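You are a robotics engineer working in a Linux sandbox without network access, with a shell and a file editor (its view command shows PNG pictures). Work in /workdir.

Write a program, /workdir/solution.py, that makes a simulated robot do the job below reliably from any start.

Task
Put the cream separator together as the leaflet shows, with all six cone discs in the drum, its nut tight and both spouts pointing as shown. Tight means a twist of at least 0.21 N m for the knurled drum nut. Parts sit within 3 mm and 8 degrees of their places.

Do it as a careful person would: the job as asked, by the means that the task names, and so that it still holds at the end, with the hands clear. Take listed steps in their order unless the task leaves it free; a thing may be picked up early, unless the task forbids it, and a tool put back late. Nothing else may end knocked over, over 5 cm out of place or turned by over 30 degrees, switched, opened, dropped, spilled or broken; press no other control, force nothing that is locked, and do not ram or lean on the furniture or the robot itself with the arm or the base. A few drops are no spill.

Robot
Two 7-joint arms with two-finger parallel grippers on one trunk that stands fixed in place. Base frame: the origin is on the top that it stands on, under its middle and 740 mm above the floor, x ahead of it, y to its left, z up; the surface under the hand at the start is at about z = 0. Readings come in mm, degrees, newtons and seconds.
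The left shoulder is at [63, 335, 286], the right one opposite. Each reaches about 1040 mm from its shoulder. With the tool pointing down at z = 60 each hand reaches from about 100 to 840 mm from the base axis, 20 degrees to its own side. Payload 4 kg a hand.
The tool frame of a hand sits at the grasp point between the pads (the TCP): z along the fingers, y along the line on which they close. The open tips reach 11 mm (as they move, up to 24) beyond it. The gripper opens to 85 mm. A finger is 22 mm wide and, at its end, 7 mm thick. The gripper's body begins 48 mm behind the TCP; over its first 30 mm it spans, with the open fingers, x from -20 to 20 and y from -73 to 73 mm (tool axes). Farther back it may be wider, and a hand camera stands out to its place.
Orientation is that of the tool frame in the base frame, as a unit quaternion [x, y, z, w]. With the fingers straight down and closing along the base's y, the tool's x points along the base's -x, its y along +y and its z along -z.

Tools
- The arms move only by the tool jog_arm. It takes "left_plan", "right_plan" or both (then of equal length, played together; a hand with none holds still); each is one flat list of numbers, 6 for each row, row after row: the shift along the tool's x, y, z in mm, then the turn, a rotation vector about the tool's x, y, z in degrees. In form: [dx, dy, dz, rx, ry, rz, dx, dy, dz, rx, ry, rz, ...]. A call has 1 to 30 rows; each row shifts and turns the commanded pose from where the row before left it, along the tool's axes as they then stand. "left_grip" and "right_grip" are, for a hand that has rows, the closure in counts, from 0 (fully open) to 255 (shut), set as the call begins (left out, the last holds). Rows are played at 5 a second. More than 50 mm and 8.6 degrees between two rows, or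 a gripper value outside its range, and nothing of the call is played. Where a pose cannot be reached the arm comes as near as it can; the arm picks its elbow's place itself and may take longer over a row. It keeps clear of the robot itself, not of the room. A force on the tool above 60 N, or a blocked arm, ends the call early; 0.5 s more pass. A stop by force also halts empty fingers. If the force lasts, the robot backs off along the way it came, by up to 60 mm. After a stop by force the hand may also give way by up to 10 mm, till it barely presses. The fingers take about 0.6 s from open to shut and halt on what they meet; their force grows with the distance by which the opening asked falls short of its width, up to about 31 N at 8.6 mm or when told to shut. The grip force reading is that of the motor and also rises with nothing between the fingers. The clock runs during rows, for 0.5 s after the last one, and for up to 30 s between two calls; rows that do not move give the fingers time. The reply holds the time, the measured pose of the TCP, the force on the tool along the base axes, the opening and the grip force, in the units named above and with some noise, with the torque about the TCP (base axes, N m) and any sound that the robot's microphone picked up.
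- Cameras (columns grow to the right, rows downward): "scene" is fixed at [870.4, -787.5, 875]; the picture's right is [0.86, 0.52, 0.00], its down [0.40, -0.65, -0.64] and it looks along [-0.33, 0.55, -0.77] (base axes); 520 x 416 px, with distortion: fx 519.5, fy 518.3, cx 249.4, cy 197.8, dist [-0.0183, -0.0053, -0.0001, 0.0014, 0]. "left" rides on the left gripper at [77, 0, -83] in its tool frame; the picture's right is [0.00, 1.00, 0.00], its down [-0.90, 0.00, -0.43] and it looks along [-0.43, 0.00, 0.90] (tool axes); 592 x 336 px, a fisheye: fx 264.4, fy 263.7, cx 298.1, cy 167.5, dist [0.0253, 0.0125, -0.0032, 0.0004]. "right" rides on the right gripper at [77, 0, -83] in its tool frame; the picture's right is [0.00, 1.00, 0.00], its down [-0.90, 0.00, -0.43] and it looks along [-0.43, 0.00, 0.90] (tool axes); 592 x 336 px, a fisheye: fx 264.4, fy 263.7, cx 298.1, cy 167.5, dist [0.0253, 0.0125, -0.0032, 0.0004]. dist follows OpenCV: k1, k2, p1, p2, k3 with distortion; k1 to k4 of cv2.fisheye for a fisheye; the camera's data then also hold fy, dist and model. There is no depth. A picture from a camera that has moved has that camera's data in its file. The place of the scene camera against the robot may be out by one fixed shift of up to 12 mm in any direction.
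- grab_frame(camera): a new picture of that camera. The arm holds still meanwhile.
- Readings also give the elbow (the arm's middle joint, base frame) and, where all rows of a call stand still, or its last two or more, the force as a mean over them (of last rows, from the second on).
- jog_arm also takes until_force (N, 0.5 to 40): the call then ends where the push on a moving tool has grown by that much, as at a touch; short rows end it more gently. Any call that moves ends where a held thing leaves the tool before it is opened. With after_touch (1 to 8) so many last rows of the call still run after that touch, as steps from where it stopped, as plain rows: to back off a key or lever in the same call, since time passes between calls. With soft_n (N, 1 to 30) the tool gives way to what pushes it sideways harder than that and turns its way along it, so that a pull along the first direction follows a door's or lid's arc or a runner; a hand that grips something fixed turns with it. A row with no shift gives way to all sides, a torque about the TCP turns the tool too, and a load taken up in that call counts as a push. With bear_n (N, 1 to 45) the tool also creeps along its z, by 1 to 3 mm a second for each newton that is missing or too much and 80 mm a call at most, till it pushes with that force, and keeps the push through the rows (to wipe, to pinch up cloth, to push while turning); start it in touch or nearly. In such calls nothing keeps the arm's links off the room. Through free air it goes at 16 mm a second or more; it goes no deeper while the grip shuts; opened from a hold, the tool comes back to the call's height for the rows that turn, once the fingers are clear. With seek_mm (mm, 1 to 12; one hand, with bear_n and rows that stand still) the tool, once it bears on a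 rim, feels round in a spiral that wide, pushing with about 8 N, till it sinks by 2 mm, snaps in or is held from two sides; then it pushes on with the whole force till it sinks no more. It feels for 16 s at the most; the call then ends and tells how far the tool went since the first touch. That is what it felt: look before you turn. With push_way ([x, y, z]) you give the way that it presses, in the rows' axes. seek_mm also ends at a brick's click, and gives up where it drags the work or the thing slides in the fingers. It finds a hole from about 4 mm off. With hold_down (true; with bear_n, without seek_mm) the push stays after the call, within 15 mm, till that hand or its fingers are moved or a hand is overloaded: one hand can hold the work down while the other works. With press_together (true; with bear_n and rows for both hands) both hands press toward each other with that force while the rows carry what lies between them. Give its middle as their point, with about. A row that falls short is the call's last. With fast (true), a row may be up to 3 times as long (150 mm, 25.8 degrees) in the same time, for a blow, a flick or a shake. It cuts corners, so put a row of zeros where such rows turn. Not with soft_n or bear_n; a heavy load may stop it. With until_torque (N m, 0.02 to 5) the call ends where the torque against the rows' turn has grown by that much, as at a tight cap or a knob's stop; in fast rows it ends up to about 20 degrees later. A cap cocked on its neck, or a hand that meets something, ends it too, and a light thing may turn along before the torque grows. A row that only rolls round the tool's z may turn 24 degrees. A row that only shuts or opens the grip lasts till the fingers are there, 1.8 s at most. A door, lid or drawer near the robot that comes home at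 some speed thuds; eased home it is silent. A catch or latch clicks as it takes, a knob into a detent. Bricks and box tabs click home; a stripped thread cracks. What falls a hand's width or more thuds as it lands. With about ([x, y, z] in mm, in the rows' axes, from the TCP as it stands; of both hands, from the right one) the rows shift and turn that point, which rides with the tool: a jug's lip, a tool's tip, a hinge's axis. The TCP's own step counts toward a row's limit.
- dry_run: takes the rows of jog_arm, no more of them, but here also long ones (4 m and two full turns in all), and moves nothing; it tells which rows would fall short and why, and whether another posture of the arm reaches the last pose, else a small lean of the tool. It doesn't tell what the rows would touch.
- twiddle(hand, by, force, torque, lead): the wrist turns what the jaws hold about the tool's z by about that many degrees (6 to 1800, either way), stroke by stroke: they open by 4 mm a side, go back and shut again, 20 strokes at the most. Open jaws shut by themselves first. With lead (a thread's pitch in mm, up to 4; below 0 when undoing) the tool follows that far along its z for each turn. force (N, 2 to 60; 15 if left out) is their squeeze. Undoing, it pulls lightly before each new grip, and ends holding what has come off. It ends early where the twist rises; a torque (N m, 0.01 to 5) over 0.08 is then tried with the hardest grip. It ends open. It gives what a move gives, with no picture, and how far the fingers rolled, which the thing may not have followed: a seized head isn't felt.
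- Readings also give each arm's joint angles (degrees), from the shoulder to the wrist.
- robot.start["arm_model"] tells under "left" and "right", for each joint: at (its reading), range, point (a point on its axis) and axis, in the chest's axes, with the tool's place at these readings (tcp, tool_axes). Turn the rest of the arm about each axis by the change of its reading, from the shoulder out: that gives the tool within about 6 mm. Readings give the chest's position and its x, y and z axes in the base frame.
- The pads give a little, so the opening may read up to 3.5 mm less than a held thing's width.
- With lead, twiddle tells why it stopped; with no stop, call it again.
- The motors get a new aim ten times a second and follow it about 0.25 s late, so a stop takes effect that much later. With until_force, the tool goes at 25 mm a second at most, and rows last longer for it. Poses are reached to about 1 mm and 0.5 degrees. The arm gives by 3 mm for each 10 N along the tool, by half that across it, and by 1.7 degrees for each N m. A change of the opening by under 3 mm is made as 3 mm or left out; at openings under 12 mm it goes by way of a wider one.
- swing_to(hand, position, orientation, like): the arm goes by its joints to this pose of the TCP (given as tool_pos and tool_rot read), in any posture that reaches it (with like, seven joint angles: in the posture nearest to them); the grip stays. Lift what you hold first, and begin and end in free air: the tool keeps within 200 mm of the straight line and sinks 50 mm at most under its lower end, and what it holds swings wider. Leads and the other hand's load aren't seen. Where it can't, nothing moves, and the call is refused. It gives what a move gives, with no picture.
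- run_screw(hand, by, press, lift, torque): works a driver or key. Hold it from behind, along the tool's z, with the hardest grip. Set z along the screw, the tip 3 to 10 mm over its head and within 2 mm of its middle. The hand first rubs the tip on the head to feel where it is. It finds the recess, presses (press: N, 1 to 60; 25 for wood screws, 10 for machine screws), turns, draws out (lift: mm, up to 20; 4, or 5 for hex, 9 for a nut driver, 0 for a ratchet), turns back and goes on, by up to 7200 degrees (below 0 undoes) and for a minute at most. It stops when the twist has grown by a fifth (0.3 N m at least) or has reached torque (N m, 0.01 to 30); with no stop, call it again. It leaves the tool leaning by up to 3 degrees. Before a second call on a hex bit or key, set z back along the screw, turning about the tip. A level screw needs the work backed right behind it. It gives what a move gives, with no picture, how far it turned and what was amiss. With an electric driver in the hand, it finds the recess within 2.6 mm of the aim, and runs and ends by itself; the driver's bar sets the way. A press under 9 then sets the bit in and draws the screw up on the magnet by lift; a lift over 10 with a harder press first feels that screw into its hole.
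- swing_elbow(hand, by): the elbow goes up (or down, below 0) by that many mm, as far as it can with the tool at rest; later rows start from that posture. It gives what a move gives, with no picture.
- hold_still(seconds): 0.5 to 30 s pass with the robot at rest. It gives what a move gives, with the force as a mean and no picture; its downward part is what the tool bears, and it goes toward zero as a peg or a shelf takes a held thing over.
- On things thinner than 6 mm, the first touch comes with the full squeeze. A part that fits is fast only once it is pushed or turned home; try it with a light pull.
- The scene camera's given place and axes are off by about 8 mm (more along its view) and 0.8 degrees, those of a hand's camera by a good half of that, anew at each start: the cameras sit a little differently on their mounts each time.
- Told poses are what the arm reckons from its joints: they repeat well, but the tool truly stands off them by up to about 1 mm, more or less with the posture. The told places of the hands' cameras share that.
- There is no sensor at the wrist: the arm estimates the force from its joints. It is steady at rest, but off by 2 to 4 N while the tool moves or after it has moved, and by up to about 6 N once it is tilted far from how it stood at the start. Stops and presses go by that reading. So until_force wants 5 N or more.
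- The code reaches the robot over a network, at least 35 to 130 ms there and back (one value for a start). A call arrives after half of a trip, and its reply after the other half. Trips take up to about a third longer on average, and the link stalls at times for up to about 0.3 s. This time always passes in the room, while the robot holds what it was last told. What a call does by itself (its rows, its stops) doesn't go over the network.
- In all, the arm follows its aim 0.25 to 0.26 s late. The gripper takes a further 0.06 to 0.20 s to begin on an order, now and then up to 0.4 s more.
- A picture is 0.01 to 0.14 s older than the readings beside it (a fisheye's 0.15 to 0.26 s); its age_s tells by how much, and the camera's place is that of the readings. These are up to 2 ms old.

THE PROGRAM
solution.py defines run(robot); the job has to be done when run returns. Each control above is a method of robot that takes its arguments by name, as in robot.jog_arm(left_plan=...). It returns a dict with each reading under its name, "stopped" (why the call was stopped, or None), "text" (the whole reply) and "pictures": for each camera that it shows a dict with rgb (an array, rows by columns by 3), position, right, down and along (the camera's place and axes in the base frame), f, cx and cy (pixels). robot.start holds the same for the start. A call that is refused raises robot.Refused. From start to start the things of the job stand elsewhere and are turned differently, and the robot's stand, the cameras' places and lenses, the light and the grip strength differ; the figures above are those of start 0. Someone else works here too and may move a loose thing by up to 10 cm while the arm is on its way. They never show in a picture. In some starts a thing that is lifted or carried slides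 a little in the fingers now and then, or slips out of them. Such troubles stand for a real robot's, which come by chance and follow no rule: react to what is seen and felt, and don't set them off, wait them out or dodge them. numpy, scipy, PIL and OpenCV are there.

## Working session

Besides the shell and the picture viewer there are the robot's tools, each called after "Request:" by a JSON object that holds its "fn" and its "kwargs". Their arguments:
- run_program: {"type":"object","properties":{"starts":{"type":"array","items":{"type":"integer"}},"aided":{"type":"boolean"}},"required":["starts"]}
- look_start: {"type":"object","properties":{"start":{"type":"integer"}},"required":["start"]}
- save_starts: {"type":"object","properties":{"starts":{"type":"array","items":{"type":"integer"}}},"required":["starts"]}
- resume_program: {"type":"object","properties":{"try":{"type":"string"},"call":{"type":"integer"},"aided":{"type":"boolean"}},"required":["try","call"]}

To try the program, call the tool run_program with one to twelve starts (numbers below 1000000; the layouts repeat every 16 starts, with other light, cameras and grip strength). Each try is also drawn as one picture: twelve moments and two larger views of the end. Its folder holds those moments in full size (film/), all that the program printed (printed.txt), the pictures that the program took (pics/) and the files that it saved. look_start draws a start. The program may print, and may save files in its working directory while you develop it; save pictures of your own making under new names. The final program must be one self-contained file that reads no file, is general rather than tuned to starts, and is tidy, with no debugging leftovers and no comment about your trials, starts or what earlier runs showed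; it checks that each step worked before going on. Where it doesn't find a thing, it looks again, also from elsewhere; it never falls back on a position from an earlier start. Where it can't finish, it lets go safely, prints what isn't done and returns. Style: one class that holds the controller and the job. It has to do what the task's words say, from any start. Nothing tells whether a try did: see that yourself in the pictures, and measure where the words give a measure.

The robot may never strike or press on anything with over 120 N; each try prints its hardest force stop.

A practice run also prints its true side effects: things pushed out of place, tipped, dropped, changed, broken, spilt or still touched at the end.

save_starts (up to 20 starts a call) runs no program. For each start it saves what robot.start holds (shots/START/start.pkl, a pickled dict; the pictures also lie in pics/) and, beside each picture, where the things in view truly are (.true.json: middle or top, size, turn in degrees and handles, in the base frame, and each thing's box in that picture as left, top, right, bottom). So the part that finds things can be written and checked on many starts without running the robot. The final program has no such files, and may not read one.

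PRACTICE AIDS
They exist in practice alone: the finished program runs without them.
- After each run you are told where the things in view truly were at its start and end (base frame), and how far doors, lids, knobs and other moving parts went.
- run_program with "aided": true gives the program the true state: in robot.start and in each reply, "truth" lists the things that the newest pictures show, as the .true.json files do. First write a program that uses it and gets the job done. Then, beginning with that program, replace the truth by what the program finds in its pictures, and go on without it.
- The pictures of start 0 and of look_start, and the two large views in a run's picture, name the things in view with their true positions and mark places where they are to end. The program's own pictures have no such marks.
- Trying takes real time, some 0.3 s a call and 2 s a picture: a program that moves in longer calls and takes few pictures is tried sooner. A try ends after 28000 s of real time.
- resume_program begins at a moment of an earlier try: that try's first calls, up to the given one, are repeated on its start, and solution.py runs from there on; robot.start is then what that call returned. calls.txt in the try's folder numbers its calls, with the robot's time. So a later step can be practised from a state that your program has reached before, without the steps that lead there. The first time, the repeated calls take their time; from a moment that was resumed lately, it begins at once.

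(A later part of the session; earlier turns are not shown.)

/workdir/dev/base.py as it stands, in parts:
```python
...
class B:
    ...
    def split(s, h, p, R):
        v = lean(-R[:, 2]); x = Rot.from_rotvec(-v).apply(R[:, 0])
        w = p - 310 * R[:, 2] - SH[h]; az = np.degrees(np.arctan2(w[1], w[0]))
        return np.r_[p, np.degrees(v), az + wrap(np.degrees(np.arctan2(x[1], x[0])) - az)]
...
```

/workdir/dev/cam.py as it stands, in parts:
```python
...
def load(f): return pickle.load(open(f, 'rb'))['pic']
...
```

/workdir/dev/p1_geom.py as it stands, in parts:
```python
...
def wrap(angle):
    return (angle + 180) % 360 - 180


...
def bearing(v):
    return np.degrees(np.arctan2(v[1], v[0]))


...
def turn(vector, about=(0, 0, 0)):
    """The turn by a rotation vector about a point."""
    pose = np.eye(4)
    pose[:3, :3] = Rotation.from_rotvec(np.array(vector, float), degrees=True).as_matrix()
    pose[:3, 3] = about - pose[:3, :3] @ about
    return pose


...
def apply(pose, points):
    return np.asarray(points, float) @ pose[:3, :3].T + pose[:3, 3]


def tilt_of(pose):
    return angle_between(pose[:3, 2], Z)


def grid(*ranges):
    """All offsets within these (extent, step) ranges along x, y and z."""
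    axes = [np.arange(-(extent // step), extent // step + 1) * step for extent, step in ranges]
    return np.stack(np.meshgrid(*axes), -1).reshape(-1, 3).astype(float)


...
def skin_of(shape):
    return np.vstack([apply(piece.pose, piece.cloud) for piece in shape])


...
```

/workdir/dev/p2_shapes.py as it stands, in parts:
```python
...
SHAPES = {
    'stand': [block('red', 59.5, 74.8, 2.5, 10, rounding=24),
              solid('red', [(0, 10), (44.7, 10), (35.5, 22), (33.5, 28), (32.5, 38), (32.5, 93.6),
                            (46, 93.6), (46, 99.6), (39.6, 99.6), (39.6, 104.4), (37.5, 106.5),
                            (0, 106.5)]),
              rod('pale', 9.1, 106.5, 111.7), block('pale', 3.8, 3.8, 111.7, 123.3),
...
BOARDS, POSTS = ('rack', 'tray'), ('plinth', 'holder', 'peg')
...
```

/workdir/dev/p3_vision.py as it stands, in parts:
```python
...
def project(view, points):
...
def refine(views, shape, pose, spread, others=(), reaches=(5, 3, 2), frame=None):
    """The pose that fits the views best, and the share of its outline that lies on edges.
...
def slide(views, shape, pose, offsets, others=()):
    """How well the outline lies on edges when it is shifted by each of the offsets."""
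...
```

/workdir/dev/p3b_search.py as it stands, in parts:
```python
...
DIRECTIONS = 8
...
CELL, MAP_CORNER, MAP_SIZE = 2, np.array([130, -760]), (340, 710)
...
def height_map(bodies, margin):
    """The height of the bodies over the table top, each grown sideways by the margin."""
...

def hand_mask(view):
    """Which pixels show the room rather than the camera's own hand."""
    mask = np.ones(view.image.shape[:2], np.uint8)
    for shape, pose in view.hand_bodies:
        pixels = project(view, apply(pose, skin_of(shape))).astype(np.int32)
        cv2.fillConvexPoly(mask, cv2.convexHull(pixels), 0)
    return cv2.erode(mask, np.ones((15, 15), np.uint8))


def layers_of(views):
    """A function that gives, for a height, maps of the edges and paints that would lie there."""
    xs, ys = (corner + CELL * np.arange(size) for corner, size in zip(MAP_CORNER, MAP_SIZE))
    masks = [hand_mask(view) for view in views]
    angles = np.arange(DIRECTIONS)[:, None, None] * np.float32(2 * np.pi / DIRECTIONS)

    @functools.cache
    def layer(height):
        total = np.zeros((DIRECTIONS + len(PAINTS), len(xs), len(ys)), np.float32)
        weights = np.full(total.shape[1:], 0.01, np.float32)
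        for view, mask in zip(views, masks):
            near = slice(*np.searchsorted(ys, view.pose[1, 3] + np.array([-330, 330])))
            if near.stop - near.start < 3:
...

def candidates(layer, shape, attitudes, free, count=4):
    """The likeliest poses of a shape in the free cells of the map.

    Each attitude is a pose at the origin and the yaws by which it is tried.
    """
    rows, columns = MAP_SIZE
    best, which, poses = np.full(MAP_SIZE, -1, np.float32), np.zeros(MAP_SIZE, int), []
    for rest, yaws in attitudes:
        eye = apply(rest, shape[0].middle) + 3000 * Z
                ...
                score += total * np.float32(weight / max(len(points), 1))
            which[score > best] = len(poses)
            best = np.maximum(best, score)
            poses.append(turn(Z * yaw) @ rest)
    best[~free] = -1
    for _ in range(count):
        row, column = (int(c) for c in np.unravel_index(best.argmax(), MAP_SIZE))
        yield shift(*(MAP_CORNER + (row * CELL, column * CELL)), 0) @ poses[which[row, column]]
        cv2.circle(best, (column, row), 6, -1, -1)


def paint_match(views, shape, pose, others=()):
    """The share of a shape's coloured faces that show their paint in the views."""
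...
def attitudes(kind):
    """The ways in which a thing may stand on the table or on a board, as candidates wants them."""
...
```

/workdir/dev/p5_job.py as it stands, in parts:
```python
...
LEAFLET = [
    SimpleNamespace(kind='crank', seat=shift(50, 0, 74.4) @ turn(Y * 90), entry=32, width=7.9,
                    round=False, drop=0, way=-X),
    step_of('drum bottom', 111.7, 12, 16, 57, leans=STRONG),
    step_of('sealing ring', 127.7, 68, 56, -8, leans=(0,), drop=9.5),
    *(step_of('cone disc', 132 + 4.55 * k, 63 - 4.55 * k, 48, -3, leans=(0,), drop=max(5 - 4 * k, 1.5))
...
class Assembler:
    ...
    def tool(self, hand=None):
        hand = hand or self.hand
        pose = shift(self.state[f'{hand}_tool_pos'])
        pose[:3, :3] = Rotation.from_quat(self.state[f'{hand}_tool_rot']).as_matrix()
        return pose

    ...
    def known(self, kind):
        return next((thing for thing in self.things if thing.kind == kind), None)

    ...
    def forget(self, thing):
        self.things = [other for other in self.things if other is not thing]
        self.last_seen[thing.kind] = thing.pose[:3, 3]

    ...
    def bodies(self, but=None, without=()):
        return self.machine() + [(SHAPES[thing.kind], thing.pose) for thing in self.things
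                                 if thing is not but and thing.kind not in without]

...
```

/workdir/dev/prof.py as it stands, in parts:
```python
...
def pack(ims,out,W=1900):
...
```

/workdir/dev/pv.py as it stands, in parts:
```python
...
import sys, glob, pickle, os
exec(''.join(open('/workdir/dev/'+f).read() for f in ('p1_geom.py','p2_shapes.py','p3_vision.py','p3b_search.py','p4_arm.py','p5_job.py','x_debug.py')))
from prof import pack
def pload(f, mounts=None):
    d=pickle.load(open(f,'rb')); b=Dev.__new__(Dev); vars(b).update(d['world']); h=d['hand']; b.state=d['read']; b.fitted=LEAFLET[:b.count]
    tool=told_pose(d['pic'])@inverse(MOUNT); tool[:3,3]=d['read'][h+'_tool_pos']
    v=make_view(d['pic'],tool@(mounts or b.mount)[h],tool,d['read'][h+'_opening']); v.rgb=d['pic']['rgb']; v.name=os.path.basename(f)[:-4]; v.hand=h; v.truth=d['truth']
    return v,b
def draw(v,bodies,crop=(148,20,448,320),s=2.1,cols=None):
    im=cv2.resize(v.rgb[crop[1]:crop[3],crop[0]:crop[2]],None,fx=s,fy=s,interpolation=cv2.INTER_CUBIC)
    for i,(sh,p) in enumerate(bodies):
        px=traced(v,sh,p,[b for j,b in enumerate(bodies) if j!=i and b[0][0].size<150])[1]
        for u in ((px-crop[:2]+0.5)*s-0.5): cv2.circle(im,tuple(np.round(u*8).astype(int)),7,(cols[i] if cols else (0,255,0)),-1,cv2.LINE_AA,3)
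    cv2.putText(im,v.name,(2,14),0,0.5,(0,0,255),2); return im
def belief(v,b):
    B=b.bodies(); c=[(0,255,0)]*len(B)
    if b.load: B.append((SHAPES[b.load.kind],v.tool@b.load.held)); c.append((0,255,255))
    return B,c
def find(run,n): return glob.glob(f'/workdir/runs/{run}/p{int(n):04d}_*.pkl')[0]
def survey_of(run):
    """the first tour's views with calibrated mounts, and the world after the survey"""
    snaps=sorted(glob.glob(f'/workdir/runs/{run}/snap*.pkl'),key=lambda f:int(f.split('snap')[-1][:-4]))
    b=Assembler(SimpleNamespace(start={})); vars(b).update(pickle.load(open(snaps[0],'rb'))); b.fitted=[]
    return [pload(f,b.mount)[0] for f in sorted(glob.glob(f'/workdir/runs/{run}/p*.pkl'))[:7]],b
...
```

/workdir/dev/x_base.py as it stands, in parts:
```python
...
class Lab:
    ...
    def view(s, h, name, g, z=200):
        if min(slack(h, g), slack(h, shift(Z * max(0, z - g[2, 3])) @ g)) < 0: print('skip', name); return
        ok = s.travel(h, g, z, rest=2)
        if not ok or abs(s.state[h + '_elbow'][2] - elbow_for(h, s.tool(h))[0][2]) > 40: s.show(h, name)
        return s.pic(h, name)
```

View /workdir/v/a.png

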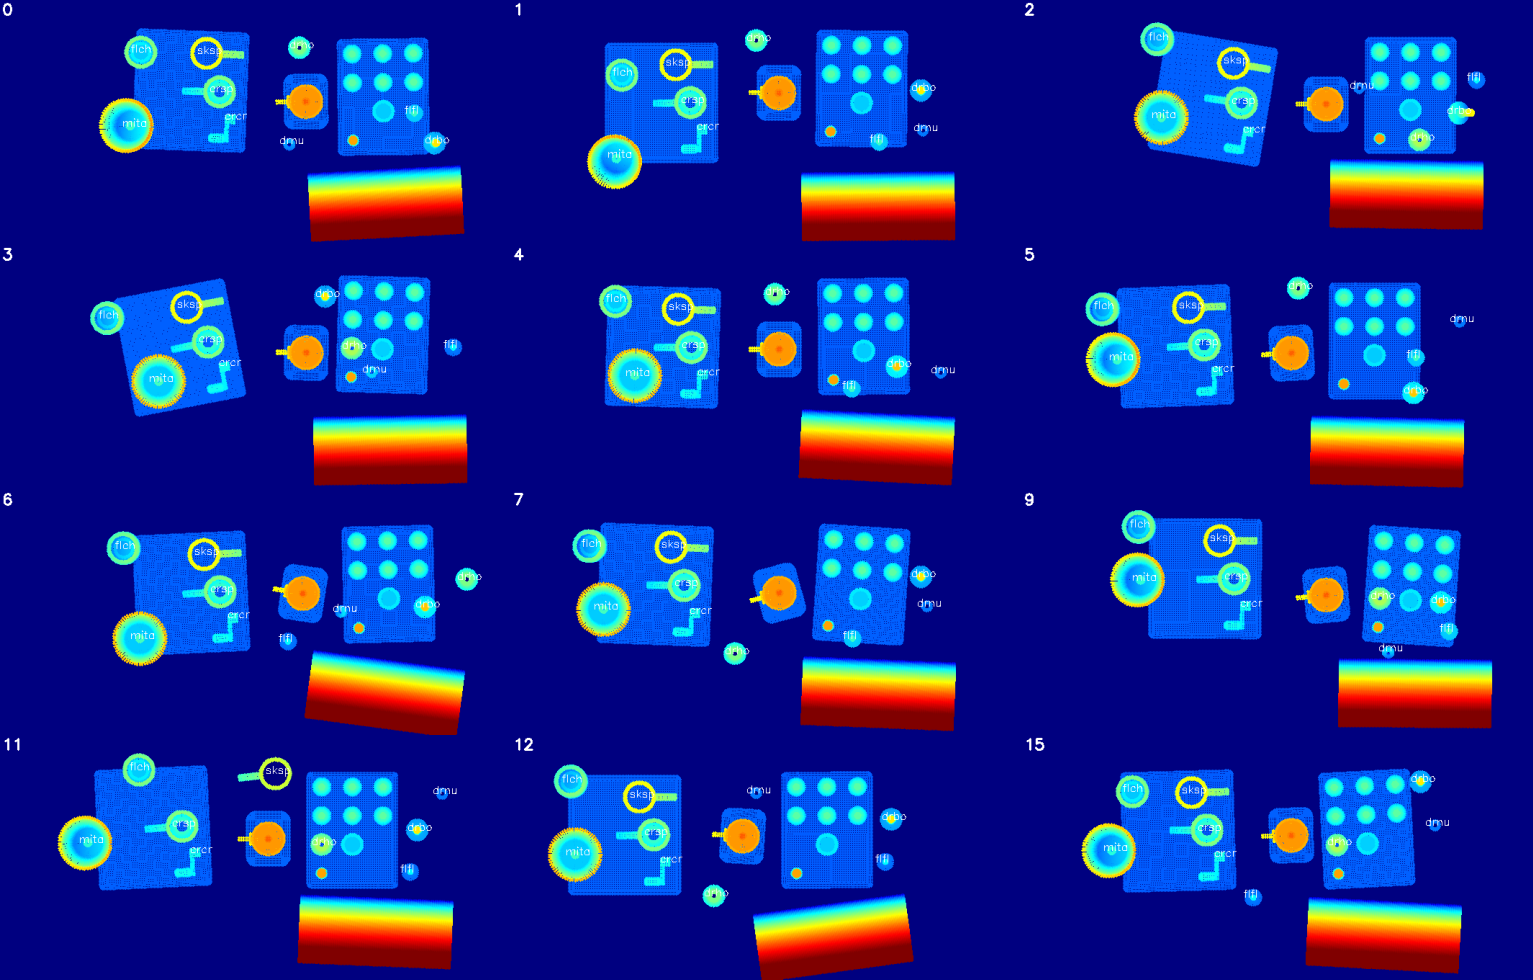

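```bash
cd /workdir/runs; python3 - <<'E'
import re,glob,numpy as np
for f in sorted(glob.glob('033_start*/log.txt')):
    cur=''
    for l in open(f):
        if l.startswith('-- '): cur=l.strip()
        m=re.match(r'\s+held ([\d.]+) d \[(.*?)\] \[(.*?)\]',l)
        if m:
            d=np.array(m[2].split(),float); r=np.array(m[3].split(),float)
            if np.linalg.norm(d)>2.2 or np.linalg.norm(r[:2])>3.5: print(f[4:12],cur,re.sub(' +',' ',l.strip())[:190])
E
grep -A14 "^-- 16 tap" 033_start16/log.txt | cut -c1-260; grep -h "Trying" 033_start*/log.txt | sort | uniq -c
```

```text
start16/ -- 15 milk tank held 0.49 d [-2.1 -1.4 -4.2] [ 0.6 -0.2 -0.2] open 5.2 p0345_l_milk_tank ['T[524.0, -187.0, 300.0] y124.0 t3 z[253.0, 347.0]'] [ 524.3 -187.4 257.7]
start17/ -- 15 milk tank held 0.64 d [-0.9 1.4 -1.8] [-1.6 -0. 0.2] open 5.5 p0318_l_milk_tank ['T[550.0, -81.0, 302.0] y-25.0 t2 z[256.0, 349.0]'] [549. -83.4 259.8]
start24/ -- 15 milk tank held 0.48 d [-4.1 -1.6 -3. ] [ 0.7 -0.9 0.1] open 4.7 p0372_r_milk_tank ['T[534.0, -188.0, 298.0] y-91.0 t2 z[251.0, 344.0]'] [ 532.9 -187.9 255.9]
start28/ -- 15 milk tank held 0.55 d [-3.8 1.1 -1.2] [-1.1 -0.1 0.1] open 2.8 p0338_l_milk_tank ['T[527.0, 21.0, 303.0] y-60.0 t2 z[257.0, 350.0]'] [527.1 17.9 261.2]
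-- 16 tap
  plan right merit 53.0 wide 40 [ 418.9 -320.9  111.2] z[-0.  0.] yaw 0.8
  fit tap 0.66 [ 419.3 -320.6    9.9] z[ 0. -0.] yaw 0.8
  moved 0.6  loc p0356_r_tap []
  push short 0.4 off [-0.6 -0.9  0.4] F [-0.6, -1.6, 2.2] n 358
  picked r pos [419.4, -321.5, 143.9] open 22.0 36.8 q [13, 20, 15, 116, -7, 44, 6] elb -2 n 361
  held 0.51 d [-0.7 -0.4  0.1] [ 0.2 -0.1 -0. ] open 22.0 p0363_r_tap [] [ 525.4 -188.   279. ]
  stand 0.59 d [-0.6  0.1 -0. ] yaw 91.0 ['T[526.0, -178.0, 62.0] y91.0 t0 z[0.0, 124.0]']
  push short 1.3 off [ 0.  -0.5  1.3] F [0.8, -0.1, 4.0] n 365
  stand 0.63 d [ 0.3  0.  -0.1] yaw 91.0 ['T[526.0, -178.0, 62.0] y91.0 t0 z[0.0, 124.0]']
  check 0.24 [ 0.  0. -0.] z[-0.2 -0.1] yaw -0.0 p0368_r_tap []
== snap 368 t=670.8 cpu=58 tap
      1 Trying again: no hand can take the skim milk spout as it lies.
      4 Trying again: the fingers did not close on the float chamber.
      1 Trying again: the fingers did not close on the skim milk spout.
      3 Trying again: the float chamber did not come up.
      3 Trying again: the float chamber is no longer where it was.
      5 Trying again: the left arm was stopped on its way.
      1 Trying again: the skim milk spout did not come up.
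      2 Trying again: the skim milk spout is no longer where it was.
```

```bash
cd /workdir/dev; grep -h -A9 "^-- 16 tap" ../runs/033_start17/log.txt ../runs/033_start24/log.txt | grep -E "check|held|push"| cut -c1-200; grep -h "check" ../runs/033_start28/log.txt | tail -1; python3 - <<'E'
from pv import *
ims=[]
for run,n in (('033_start16',363),('033_start16',368)):
    v,b=pload(find(run,n)); B,c=belief(v,b)
    if not b.load: B.append((SHAPES['tap'],b.stand@LEAFLET[-1].seat)); c.append((0,255,255))
    ims.append(draw(v,B,cols=c)); ims.append(draw(v,[]))
pack(ims,'/workdir/v/a.png')
E
```

```text
  push short -0.1 off [ 0.4 -0.8 -0.1] F [-2.2, -1.9, -0.5] n 331
  held 0.43 d [-0.5 -0.   0.2] [-0.2 -0.3  0. ] open 21.1 p0336_r_tap [] [547.1 -83.7 278.7]
  push short 1.7 off [-0.3  0.2  1.7] F [-0.8, -1.9, 3.0] n 339
  push short 0.2 off [0.3 0.3 0.2] F [-0.6, 1.2, 0.4] n 384
  held 0.48 d [-0.8  0.1  0.2] [-0.3 -0.4 -0. ] open 22.0 p0388_r_tap [] [ 535.6 -185.9  277.4]
  push short 1.2 off [-0.1  0.1  1.2] F [-1.0, 1.4, 5.5] n 390
  check 0.54 [-0.   0.1 -0.2] z[-0.4  0. ] yaw -0.0 p0368_l_tap []
```

View /workdir/v/a.png

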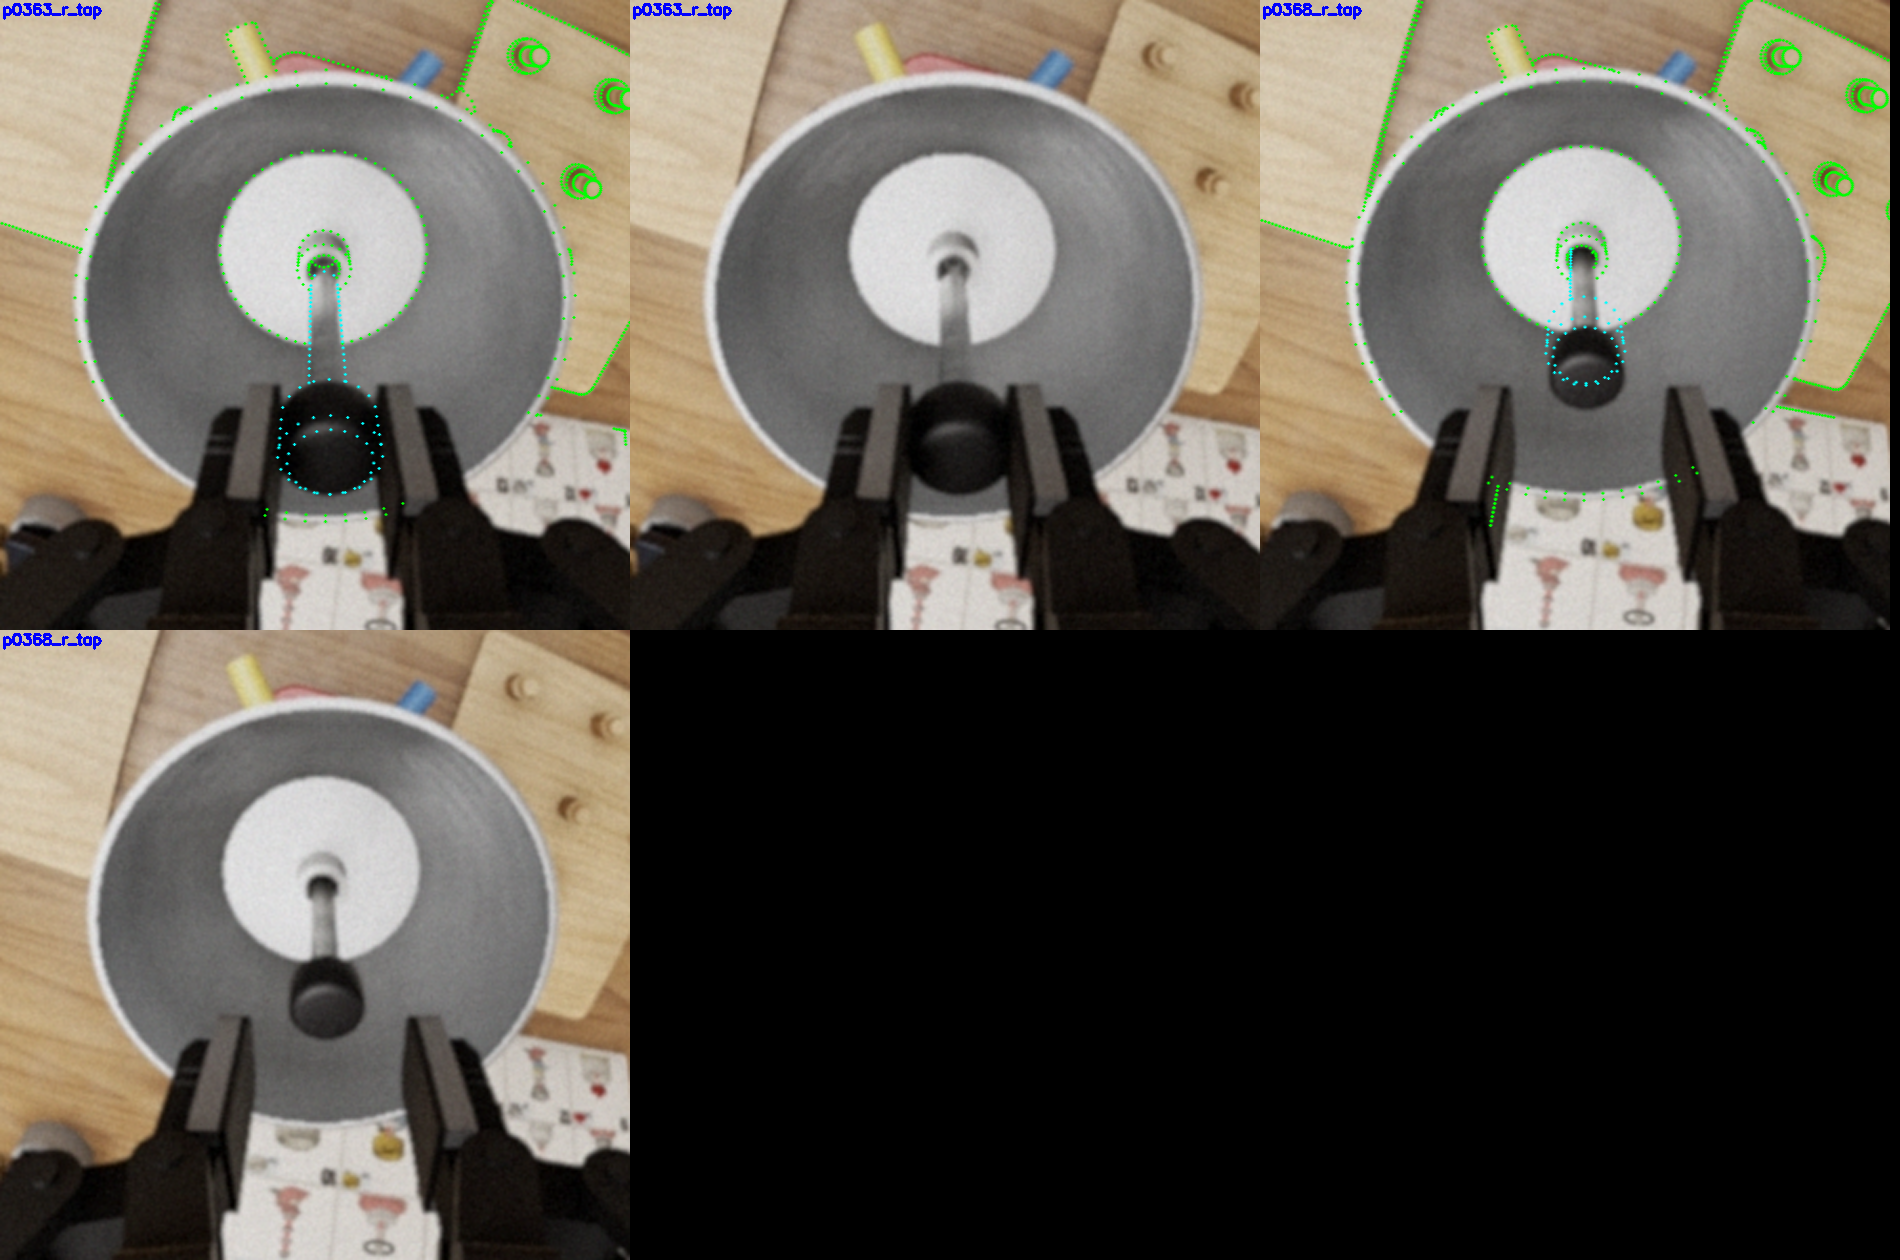

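```bash
cd /workdir/runs; python3 - <<'E'
import re,glob,numpy as np,collections
D=collections.defaultdict(list)
for f in sorted(glob.glob('033_start*/log.txt')):
    for l in open(f):
        if l.startswith('-- '): cur=l.strip().split(' ',2)[2]
        m=re.match(r'\s+check ([\d.]+) \[(.*?)\] z\[(.*?)\] yaw (\S+)',l)
        if m: D[cur].append([float(m[1]),*np.array(m[2].split(),float),np.hypot(*np.array(m[3].split(),float)),float(m[4])])
for k,a in D.items():
    a=np.array(a); print(f'{k:16s} n{len(a)} score {a[:,0].min():.2f}-{a[:,0].max():.2f} xy {np.hypot(a[:,1],a[:,2]).max():.1f} z {a[:,3].min():.1f}..{a[:,3].max():.1f} tilt {a[:,4].max():.1f} yaw {np.abs(a[:,5]).max():.1f}')
E
cd ../dev; cat > t15.py <<'E'
from pv import *
import time
run=sys.argv[1]; kind=sys.argv[2]
vs,b=survey_of(run)
T=[t for v in vs for t in v.truth or [] if t['name']==kind][0]; print(T['centre'],T['tilt'])
th=b.known(kind)
if th: b.forget(th)
free = np.ones(MAP_SIZE, bool)
taken = height_map(b.bodies(without=['leaflet']), 6)
free = cv2.morphologyEx(taken, cv2.MORPH_CLOSE, np.ones((9, 9))) <= 12
free &= height_map([(SHAPES['leaflet'], b.known('leaflet').pose)], 14) == 0
free[:60]=False
import copy
for masked in (0,1):
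    t0=time.time()
    ws=[copy.copy(v) for v in vs]
    if masked:
        for w in ws: w.hand_bodies=w.hand_bodies+[([p],pose) for sh,pose in b.bodies(without=BOARDS) for p in sh]
    L=layers_of(ws)
    print(masked,[ (p[:2,3].round().tolist(),round(tilt_of(p))) for p in candidates(L,SHAPES[kind],attitudes(kind),free,12)],round(time.time()-t0,1))
E
python3 t15.py 033_start18 'drum bottom'
```

```text
crank            n5 score 0.63-0.68 xy 0.5 z 0.5..0.8 tilt 2.4 yaw 0.5
drum bottom      n5 score 0.61-0.67 xy 0.4 z 0.2..0.9 tilt 0.6 yaw 0.0
sealing ring     n5 score 0.55-0.64 xy 0.7 z -1.1..0.1 tilt 0.6 yaw 0.0
cone disc        n30 score 0.56-0.87 xy 1.0 z -0.5..1.9 tilt 1.2 yaw 0.0
drum hood        n5 score 0.64-0.81 xy 0.4 z -0.2..0.4 tilt 0.4 yaw 0.0
drum nut         n5 score 0.72-0.86 xy 0.3 z -0.3..1.1 tilt 0.4 yaw 0.0
skim milk spout  n5 score 0.53-0.65 xy 1.1 z -0.7..1.1 tilt 0.6 yaw 2.5
cream spout      n5 score 0.60-0.67 xy 1.0 z -0.6..0.8 tilt 0.4 yaw 0.8
float chamber    n4 score 0.60-0.64 xy 1.4 z -0.3..0.6 tilt 0.5 yaw 0.0
float            n4 score 0.57-0.68 xy 0.8 z -0.9..0.1 tilt 0.6 yaw 0.0
milk tank        n4 score 0.69-0.76 xy 1.0 z -1.2..-0.5 tilt 0.4 yaw 0.0
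tap              n4 score 0.24-0.56 xy 0.1 z -0.3..-0.0 tilt 0.4 yaw 0.0
[496.0, -570.0, 44.0] 31
0 [([384.0, -446.0], 32), ([386.0, -434.0], 32), ([388.0, -460.0], 32), ([378.0, -526.0], 32), ([380.0, -398.0], 22), ([388.0, -492.0], 32), ([380.0, -274.0], 32), ([384.0, -260.0], 0), ([382.0, -600.0], 32), ([380.0, -470.0], 22), ([384.0, -414.0], 22), ([378.0, -614.0], 32)] 4.4
1 [([564.0, -274.0], 15), ([494.0, -548.0], 32), ([694.0, -460.0], 22), ([584.0, -276.0], 22), ([704.0, 198.0], 32), ([562.0, -286.0], 22), ([694.0, -386.0], 22), ([702.0, 178.0], 32), ([690.0, 132.0], 22), ([730.0, -512.0], 32), ([556.0, -304.0], 22), ([730.0, -472.0], 32)] 4.1
```

```bash
cd /workdir/dev; mkdir -p old/c6; cp p*.py x_debug.py old/c6/; python3 - <<'E'
import re
s=open('p3b_search.py').read()
old=s[s.index('def hand_mask(view):'):s.index('    angles = np.arange(DIRECTIONS)')]
new='''def open_pixels(view, bodies):
    """Which pixels show neither the camera's own hand nor one of the bodies."""
    mask = np.ones(view.image.shape[:2], np.uint8)
    for group, margin in ((view.hand_bodies, 11), (bodies, 5)):
        for shape, pose in group:
            for piece in shape:
                pixels = project(view, apply(pose, skin_of([piece])[::3])).astype(np.int32)
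                cv2.fillConvexPoly(mask, cv2.convexHull(pixels), 0)
        mask = cv2.erode(mask, np.ones((margin, margin), np.uint8))
    return mask


def layers_of(views, bodies):
    """A function that gives, for a height, maps of the edges and paints that would lie there.

    The bodies are known already, and are left out.
    """
    xs, ys = (corner + CELL * np.arange(size) for corner, size in zip(MAP_CORNER, MAP_SIZE))
    masks = [open_pixels(view, bodies) for view in views]
'''
s=s.replace(old,new)
s=s.replace("def candidates(layer, shape, attitudes, free, count=4):","def candidates(layer, shape, attitudes, free, count=8):")
s=s.replace("cv2.circle(best, (column, row), 6, -1, -1)","cv2.circle(best, (column, row), 10, -1, -1)")
s+='''

def aimed(views, kind, pose, others):
    """A spout's pose, turned about its axis so that its pipe fits best, and how well that shows."""
    body, piece = SHAPES[kind]
    others, near = [([body], pose), *others], grid((1.5, 0.75), (1.5, 0.75), (0, 1))

    def merit(turned):
        return (slide(views, [piece], turned, near, others).max()
                + paint_match(views, [piece], turned, others))

    pose = max((pose @ turn(Z * yaw) for yaw in range(0, 360, 3)), key=merit)
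    pose, score = refine(views, [piece], pose, (0.1, 0.1, 0.5, 0.1, 0.1, 3), others, (4, 3, 2), pose)
    return pose, min(score, paint_match(views, [piece], pose, others))
'''
open('p3b_search.py','w').write(s)
E
cat > t16.py <<'E'
"""pipe yaw on stored pictures against the truth"""
from pv import *
import time
for f in sorted(glob.glob('/workdir/runs/033_start*/p*spout.pkl')):
    v,b=pload(f); kind='skim milk spout' if 'skim' in f else 'cream spout'
    T=[t for t in v.truth or [] if t['name']==kind]
    th=b.known(kind)
    if b.load: pose=v.tool@b.load.held; w='held'
    elif th: pose=th.pose; w='table'
    else: pose=b.stand@[s for s in LEAFLET if s.kind==kind][0].seat; w='seat'
    if np.linalg.norm((pose-v.tool)[:3,3])>200: continue
    oth=b.bodies(th,BOARDS)
    pose,s0=refine([v],SHAPES[kind][:1],pose,(2,2,1,1,1,.1),oth,(4,3,2),pose)
    t0=time.time(); p,sc=aimed([v],kind,pose,oth)
    off=(230 if 'skim' in kind else 310)
    print(f[-42:-4].replace('runs/033_',''),w,f'cup {s0:.2f} rel {wrap(bearing(pose[:3,0])-bearing(v.tool[:3,0])):.0f} believed {wrap(bearing(pose[:3,0])-off):.1f} aimed {wrap(bearing(p[:3,0])-off):.1f} sc {sc:.2f} T',[t['yaw'] for t in T],round(time.time()-t0,1))
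E
python3 t16.py
```

```text
ns/033_start16/p0246_r_skim_milk_spout table cup 0.03 rel -120 believed 37.7 aimed -55.2 sc 0.25 T [39.0] 0.3
ns/033_start16/p0254_r_skim_milk_spout table cup 0.61 rel -135 believed 39.4 aimed 39.2 sc 0.82 T [39.0] 0.3
ns/033_start16/p0261_r_skim_milk_spout table cup 0.05 rel -135 believed 39.1 aimed -53.7 sc 0.11 T [58.0] 0.3
ns/033_start16/p0269_r_skim_milk_spout table cup 0.58 rel -120 believed 58.5 aimed 58.4 sc 0.38 T [58.0] 0.3
ns/033_start16/p0271_r_skim_milk_spout table cup 0.60 rel -120 believed 46.0 aimed 58.3 sc 0.44 T [58.0] 0.3
ns/033_start16/p0273_r_skim_milk_spout table cup 0.59 rel -120 believed 58.3 aimed 58.4 sc 0.32 T [58.0] 0.3
ns/033_start16/p0275_r_skim_milk_spout table cup 0.61 rel -120 believed 53.0 aimed 58.5 sc 0.32 T [58.0] 0.3
ns/033_start16/p0277_r_skim_milk_spout table cup 0.60 rel -135 believed 40.5 aimed 58.3 sc 0.32 T [58.0] 0.3
ns/033_start16/p0285_r_skim_milk_spout held cup 0.51 rel -135 believed 90.9 aimed 27.3 sc 0.08 T [109.0] 0.3
ns/033_start16/p0290_r_skim_milk_spout seat cup 0.57 rel -136 believed 91.0 aimed 109.1 sc 0.52 T [109.0] 0.3
r/start16/p0292_r_cream_spout table cup 0.53 rel 45 believed 139.8 aimed 145.4 sc 0.49 T [145.0] 0.3
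r/start16/p0294_r_cream_spout table cup 0.55 rel 60 believed 145.4 aimed 145.4 sc 0.53 T [145.0] 0.3
r/start16/p0300_r_cream_spout held cup 0.53 rel 60 believed 91.0 aimed 91.1 sc 0.51 T [91.0] 0.3
r/start16/p0305_r_cream_spout seat cup 0.60 rel 60 believed 91.2 aimed 91.2 sc 0.55 T [91.0] 0.3
ns/033_start17/p0251_l_skim_milk_spout table cup 0.61 rel -45 believed 39.8 aimed 39.9 sc 0.80 T [40.0] 0.3
ns/033_start17/p0258_l_skim_milk_spout held cup 0.57 rel -45 believed 88.8 aimed 88.8 sc 0.85 T [89.0] 0.3
ns/033_start17/p0263_l_skim_milk_spout seat cup 0.62 rel -44 believed 88.7 aimed 88.2 sc 0.80 T [89.0] 0.3
r/start17/p0266_r_cream_spout table cup 0.60 rel 45 believed 141.6 aimed 139.7 sc 0.57 T [140.0] 0.3
r/start17/p0273_r_cream_spout held cup 0.56 rel 45 believed 89.1 aimed 89.1 sc 0.51 T [89.0] 0.3
r/start17/p0278_r_cream_spout seat cup 0.67 rel 45 believed 88.6 aimed 88.6 sc 0.57 T [89.0] 0.3
ns/033_start22/p0226_r_skim_milk_spout table cup 0.65 rel -120 believed 42.7 aimed 42.9 sc 0.28 T [43.0] 0.3
ns/033_start22/p0228_r_skim_milk_spout table cup 0.65 rel -120 believed 51.5 aimed 42.8 sc 0.46 T [43.0] 0.3
ns/033_start22/p0230_r_skim_milk_spout table cup 0.65 rel -120 believed 42.7 aimed 42.9 sc 0.28 T [43.0] 0.3
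ns/033_start22/p0236_r_skim_milk_spout held cup 0.56 rel -120 believed 80.9 aimed -38.9 sc 0.08 T [81.0] 0.3
ns/033_start22/p0241_r_skim_milk_spout seat cup 0.61 rel -120 believed 81.1 aimed 81.4 sc 0.60 T [81.0] 0.3
r/start22/p0243_r_cream_spout table cup 0.63 rel 60 believed 144.0 aimed 142.7 sc 0.63 T [143.0] 0.3
r/start22/p0249_r_cream_spout held cup 0.59 rel 60 believed 81.3 aimed 76.8 sc 0.61 T [76.0] 0.3
r/start22/p0251_r_cream_spout held cup 0.59 rel 60 believed 81.2 aimed 76.8 sc 0.65 T [76.0] 0.3
r/start22/p0255_r_cream_spout seat cup 0.69 rel 60 believed 81.4 aimed 72.9 sc 0.71 T [73.0] 0.3
ns/033_start24/p0262_r_skim_milk_spout table cup 0.63 rel -135 believed 35.5 aimed 35.7 sc 0.65 T [36.0] 0.3
ns/033_start24/p0275_r_skim_milk_spout table cup 0.63 rel -120 believed 40.5 aimed 41.0 sc 0.34 T [41.0] 0.3
ns/033_start24/p0282_r_skim_milk_spout held cup 0.54 rel -120 believed 83.3 aimed -16.2 sc 0.11 T [83.0] 0.4
ns/033_start24/p0288_r_skim_milk_spout seat cup 0.58 rel -120 believed 83.0 aimed 83.0 sc 0.47 T [83.0] 0.4
r/start24/p0290_r_cream_spout table cup 0.56 rel 45 believed 136.9 aimed 135.9 sc 0.54 T [136.0] 0.3
r/start24/p0298_r_cream_spout held cup 0.54 rel 45 believed 83.5 aimed 83.5 sc 0.53 T [83.0] 0.3
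r/start24/p0303_r_cream_spout seat cup 0.62 rel 45 believed 83.2 aimed 83.1 sc 0.53 T [83.0] 0.3
ns/033_start28/p0267_l_skim_milk_spout table cup 0.60 rel -90 believed 40.2 aimed 40.3 sc 0.73 T [40.0] 0.4
ns/033_start28/p0275_l_skim_milk_spout held cup 0.54 rel -90 believed 85.5 aimed 85.4 sc 0.87 T [85.0] 0.3
ns/033_start28/p0277_l_skim_milk_spout held cup 0.54 rel -90 believed 86.0 aimed 85.9 sc 0.87 T [86.0] 0.3
ns/033_start28/p0281_l_skim_milk_spout seat cup 0.62 rel -90 believed 86.0 aimed 85.9 sc 0.89 T [86.0] 0.4
r/start28/p0283_l_cream_spout table cup 0.59 rel 105 believed 142.1 aimed 140.2 sc 0.55 T [140.0] 0.3
r/start28/p0289_l_cream_spout held cup 0.59 rel 104 believed 85.8 aimed 86.5 sc 0.56 T [86.0] 0.3
r/start28/p0295_l_cream_spout seat cup 0.65 rel 105 believed 86.0 aimed 86.3 sc 0.63 T [86.0] 0.3
```

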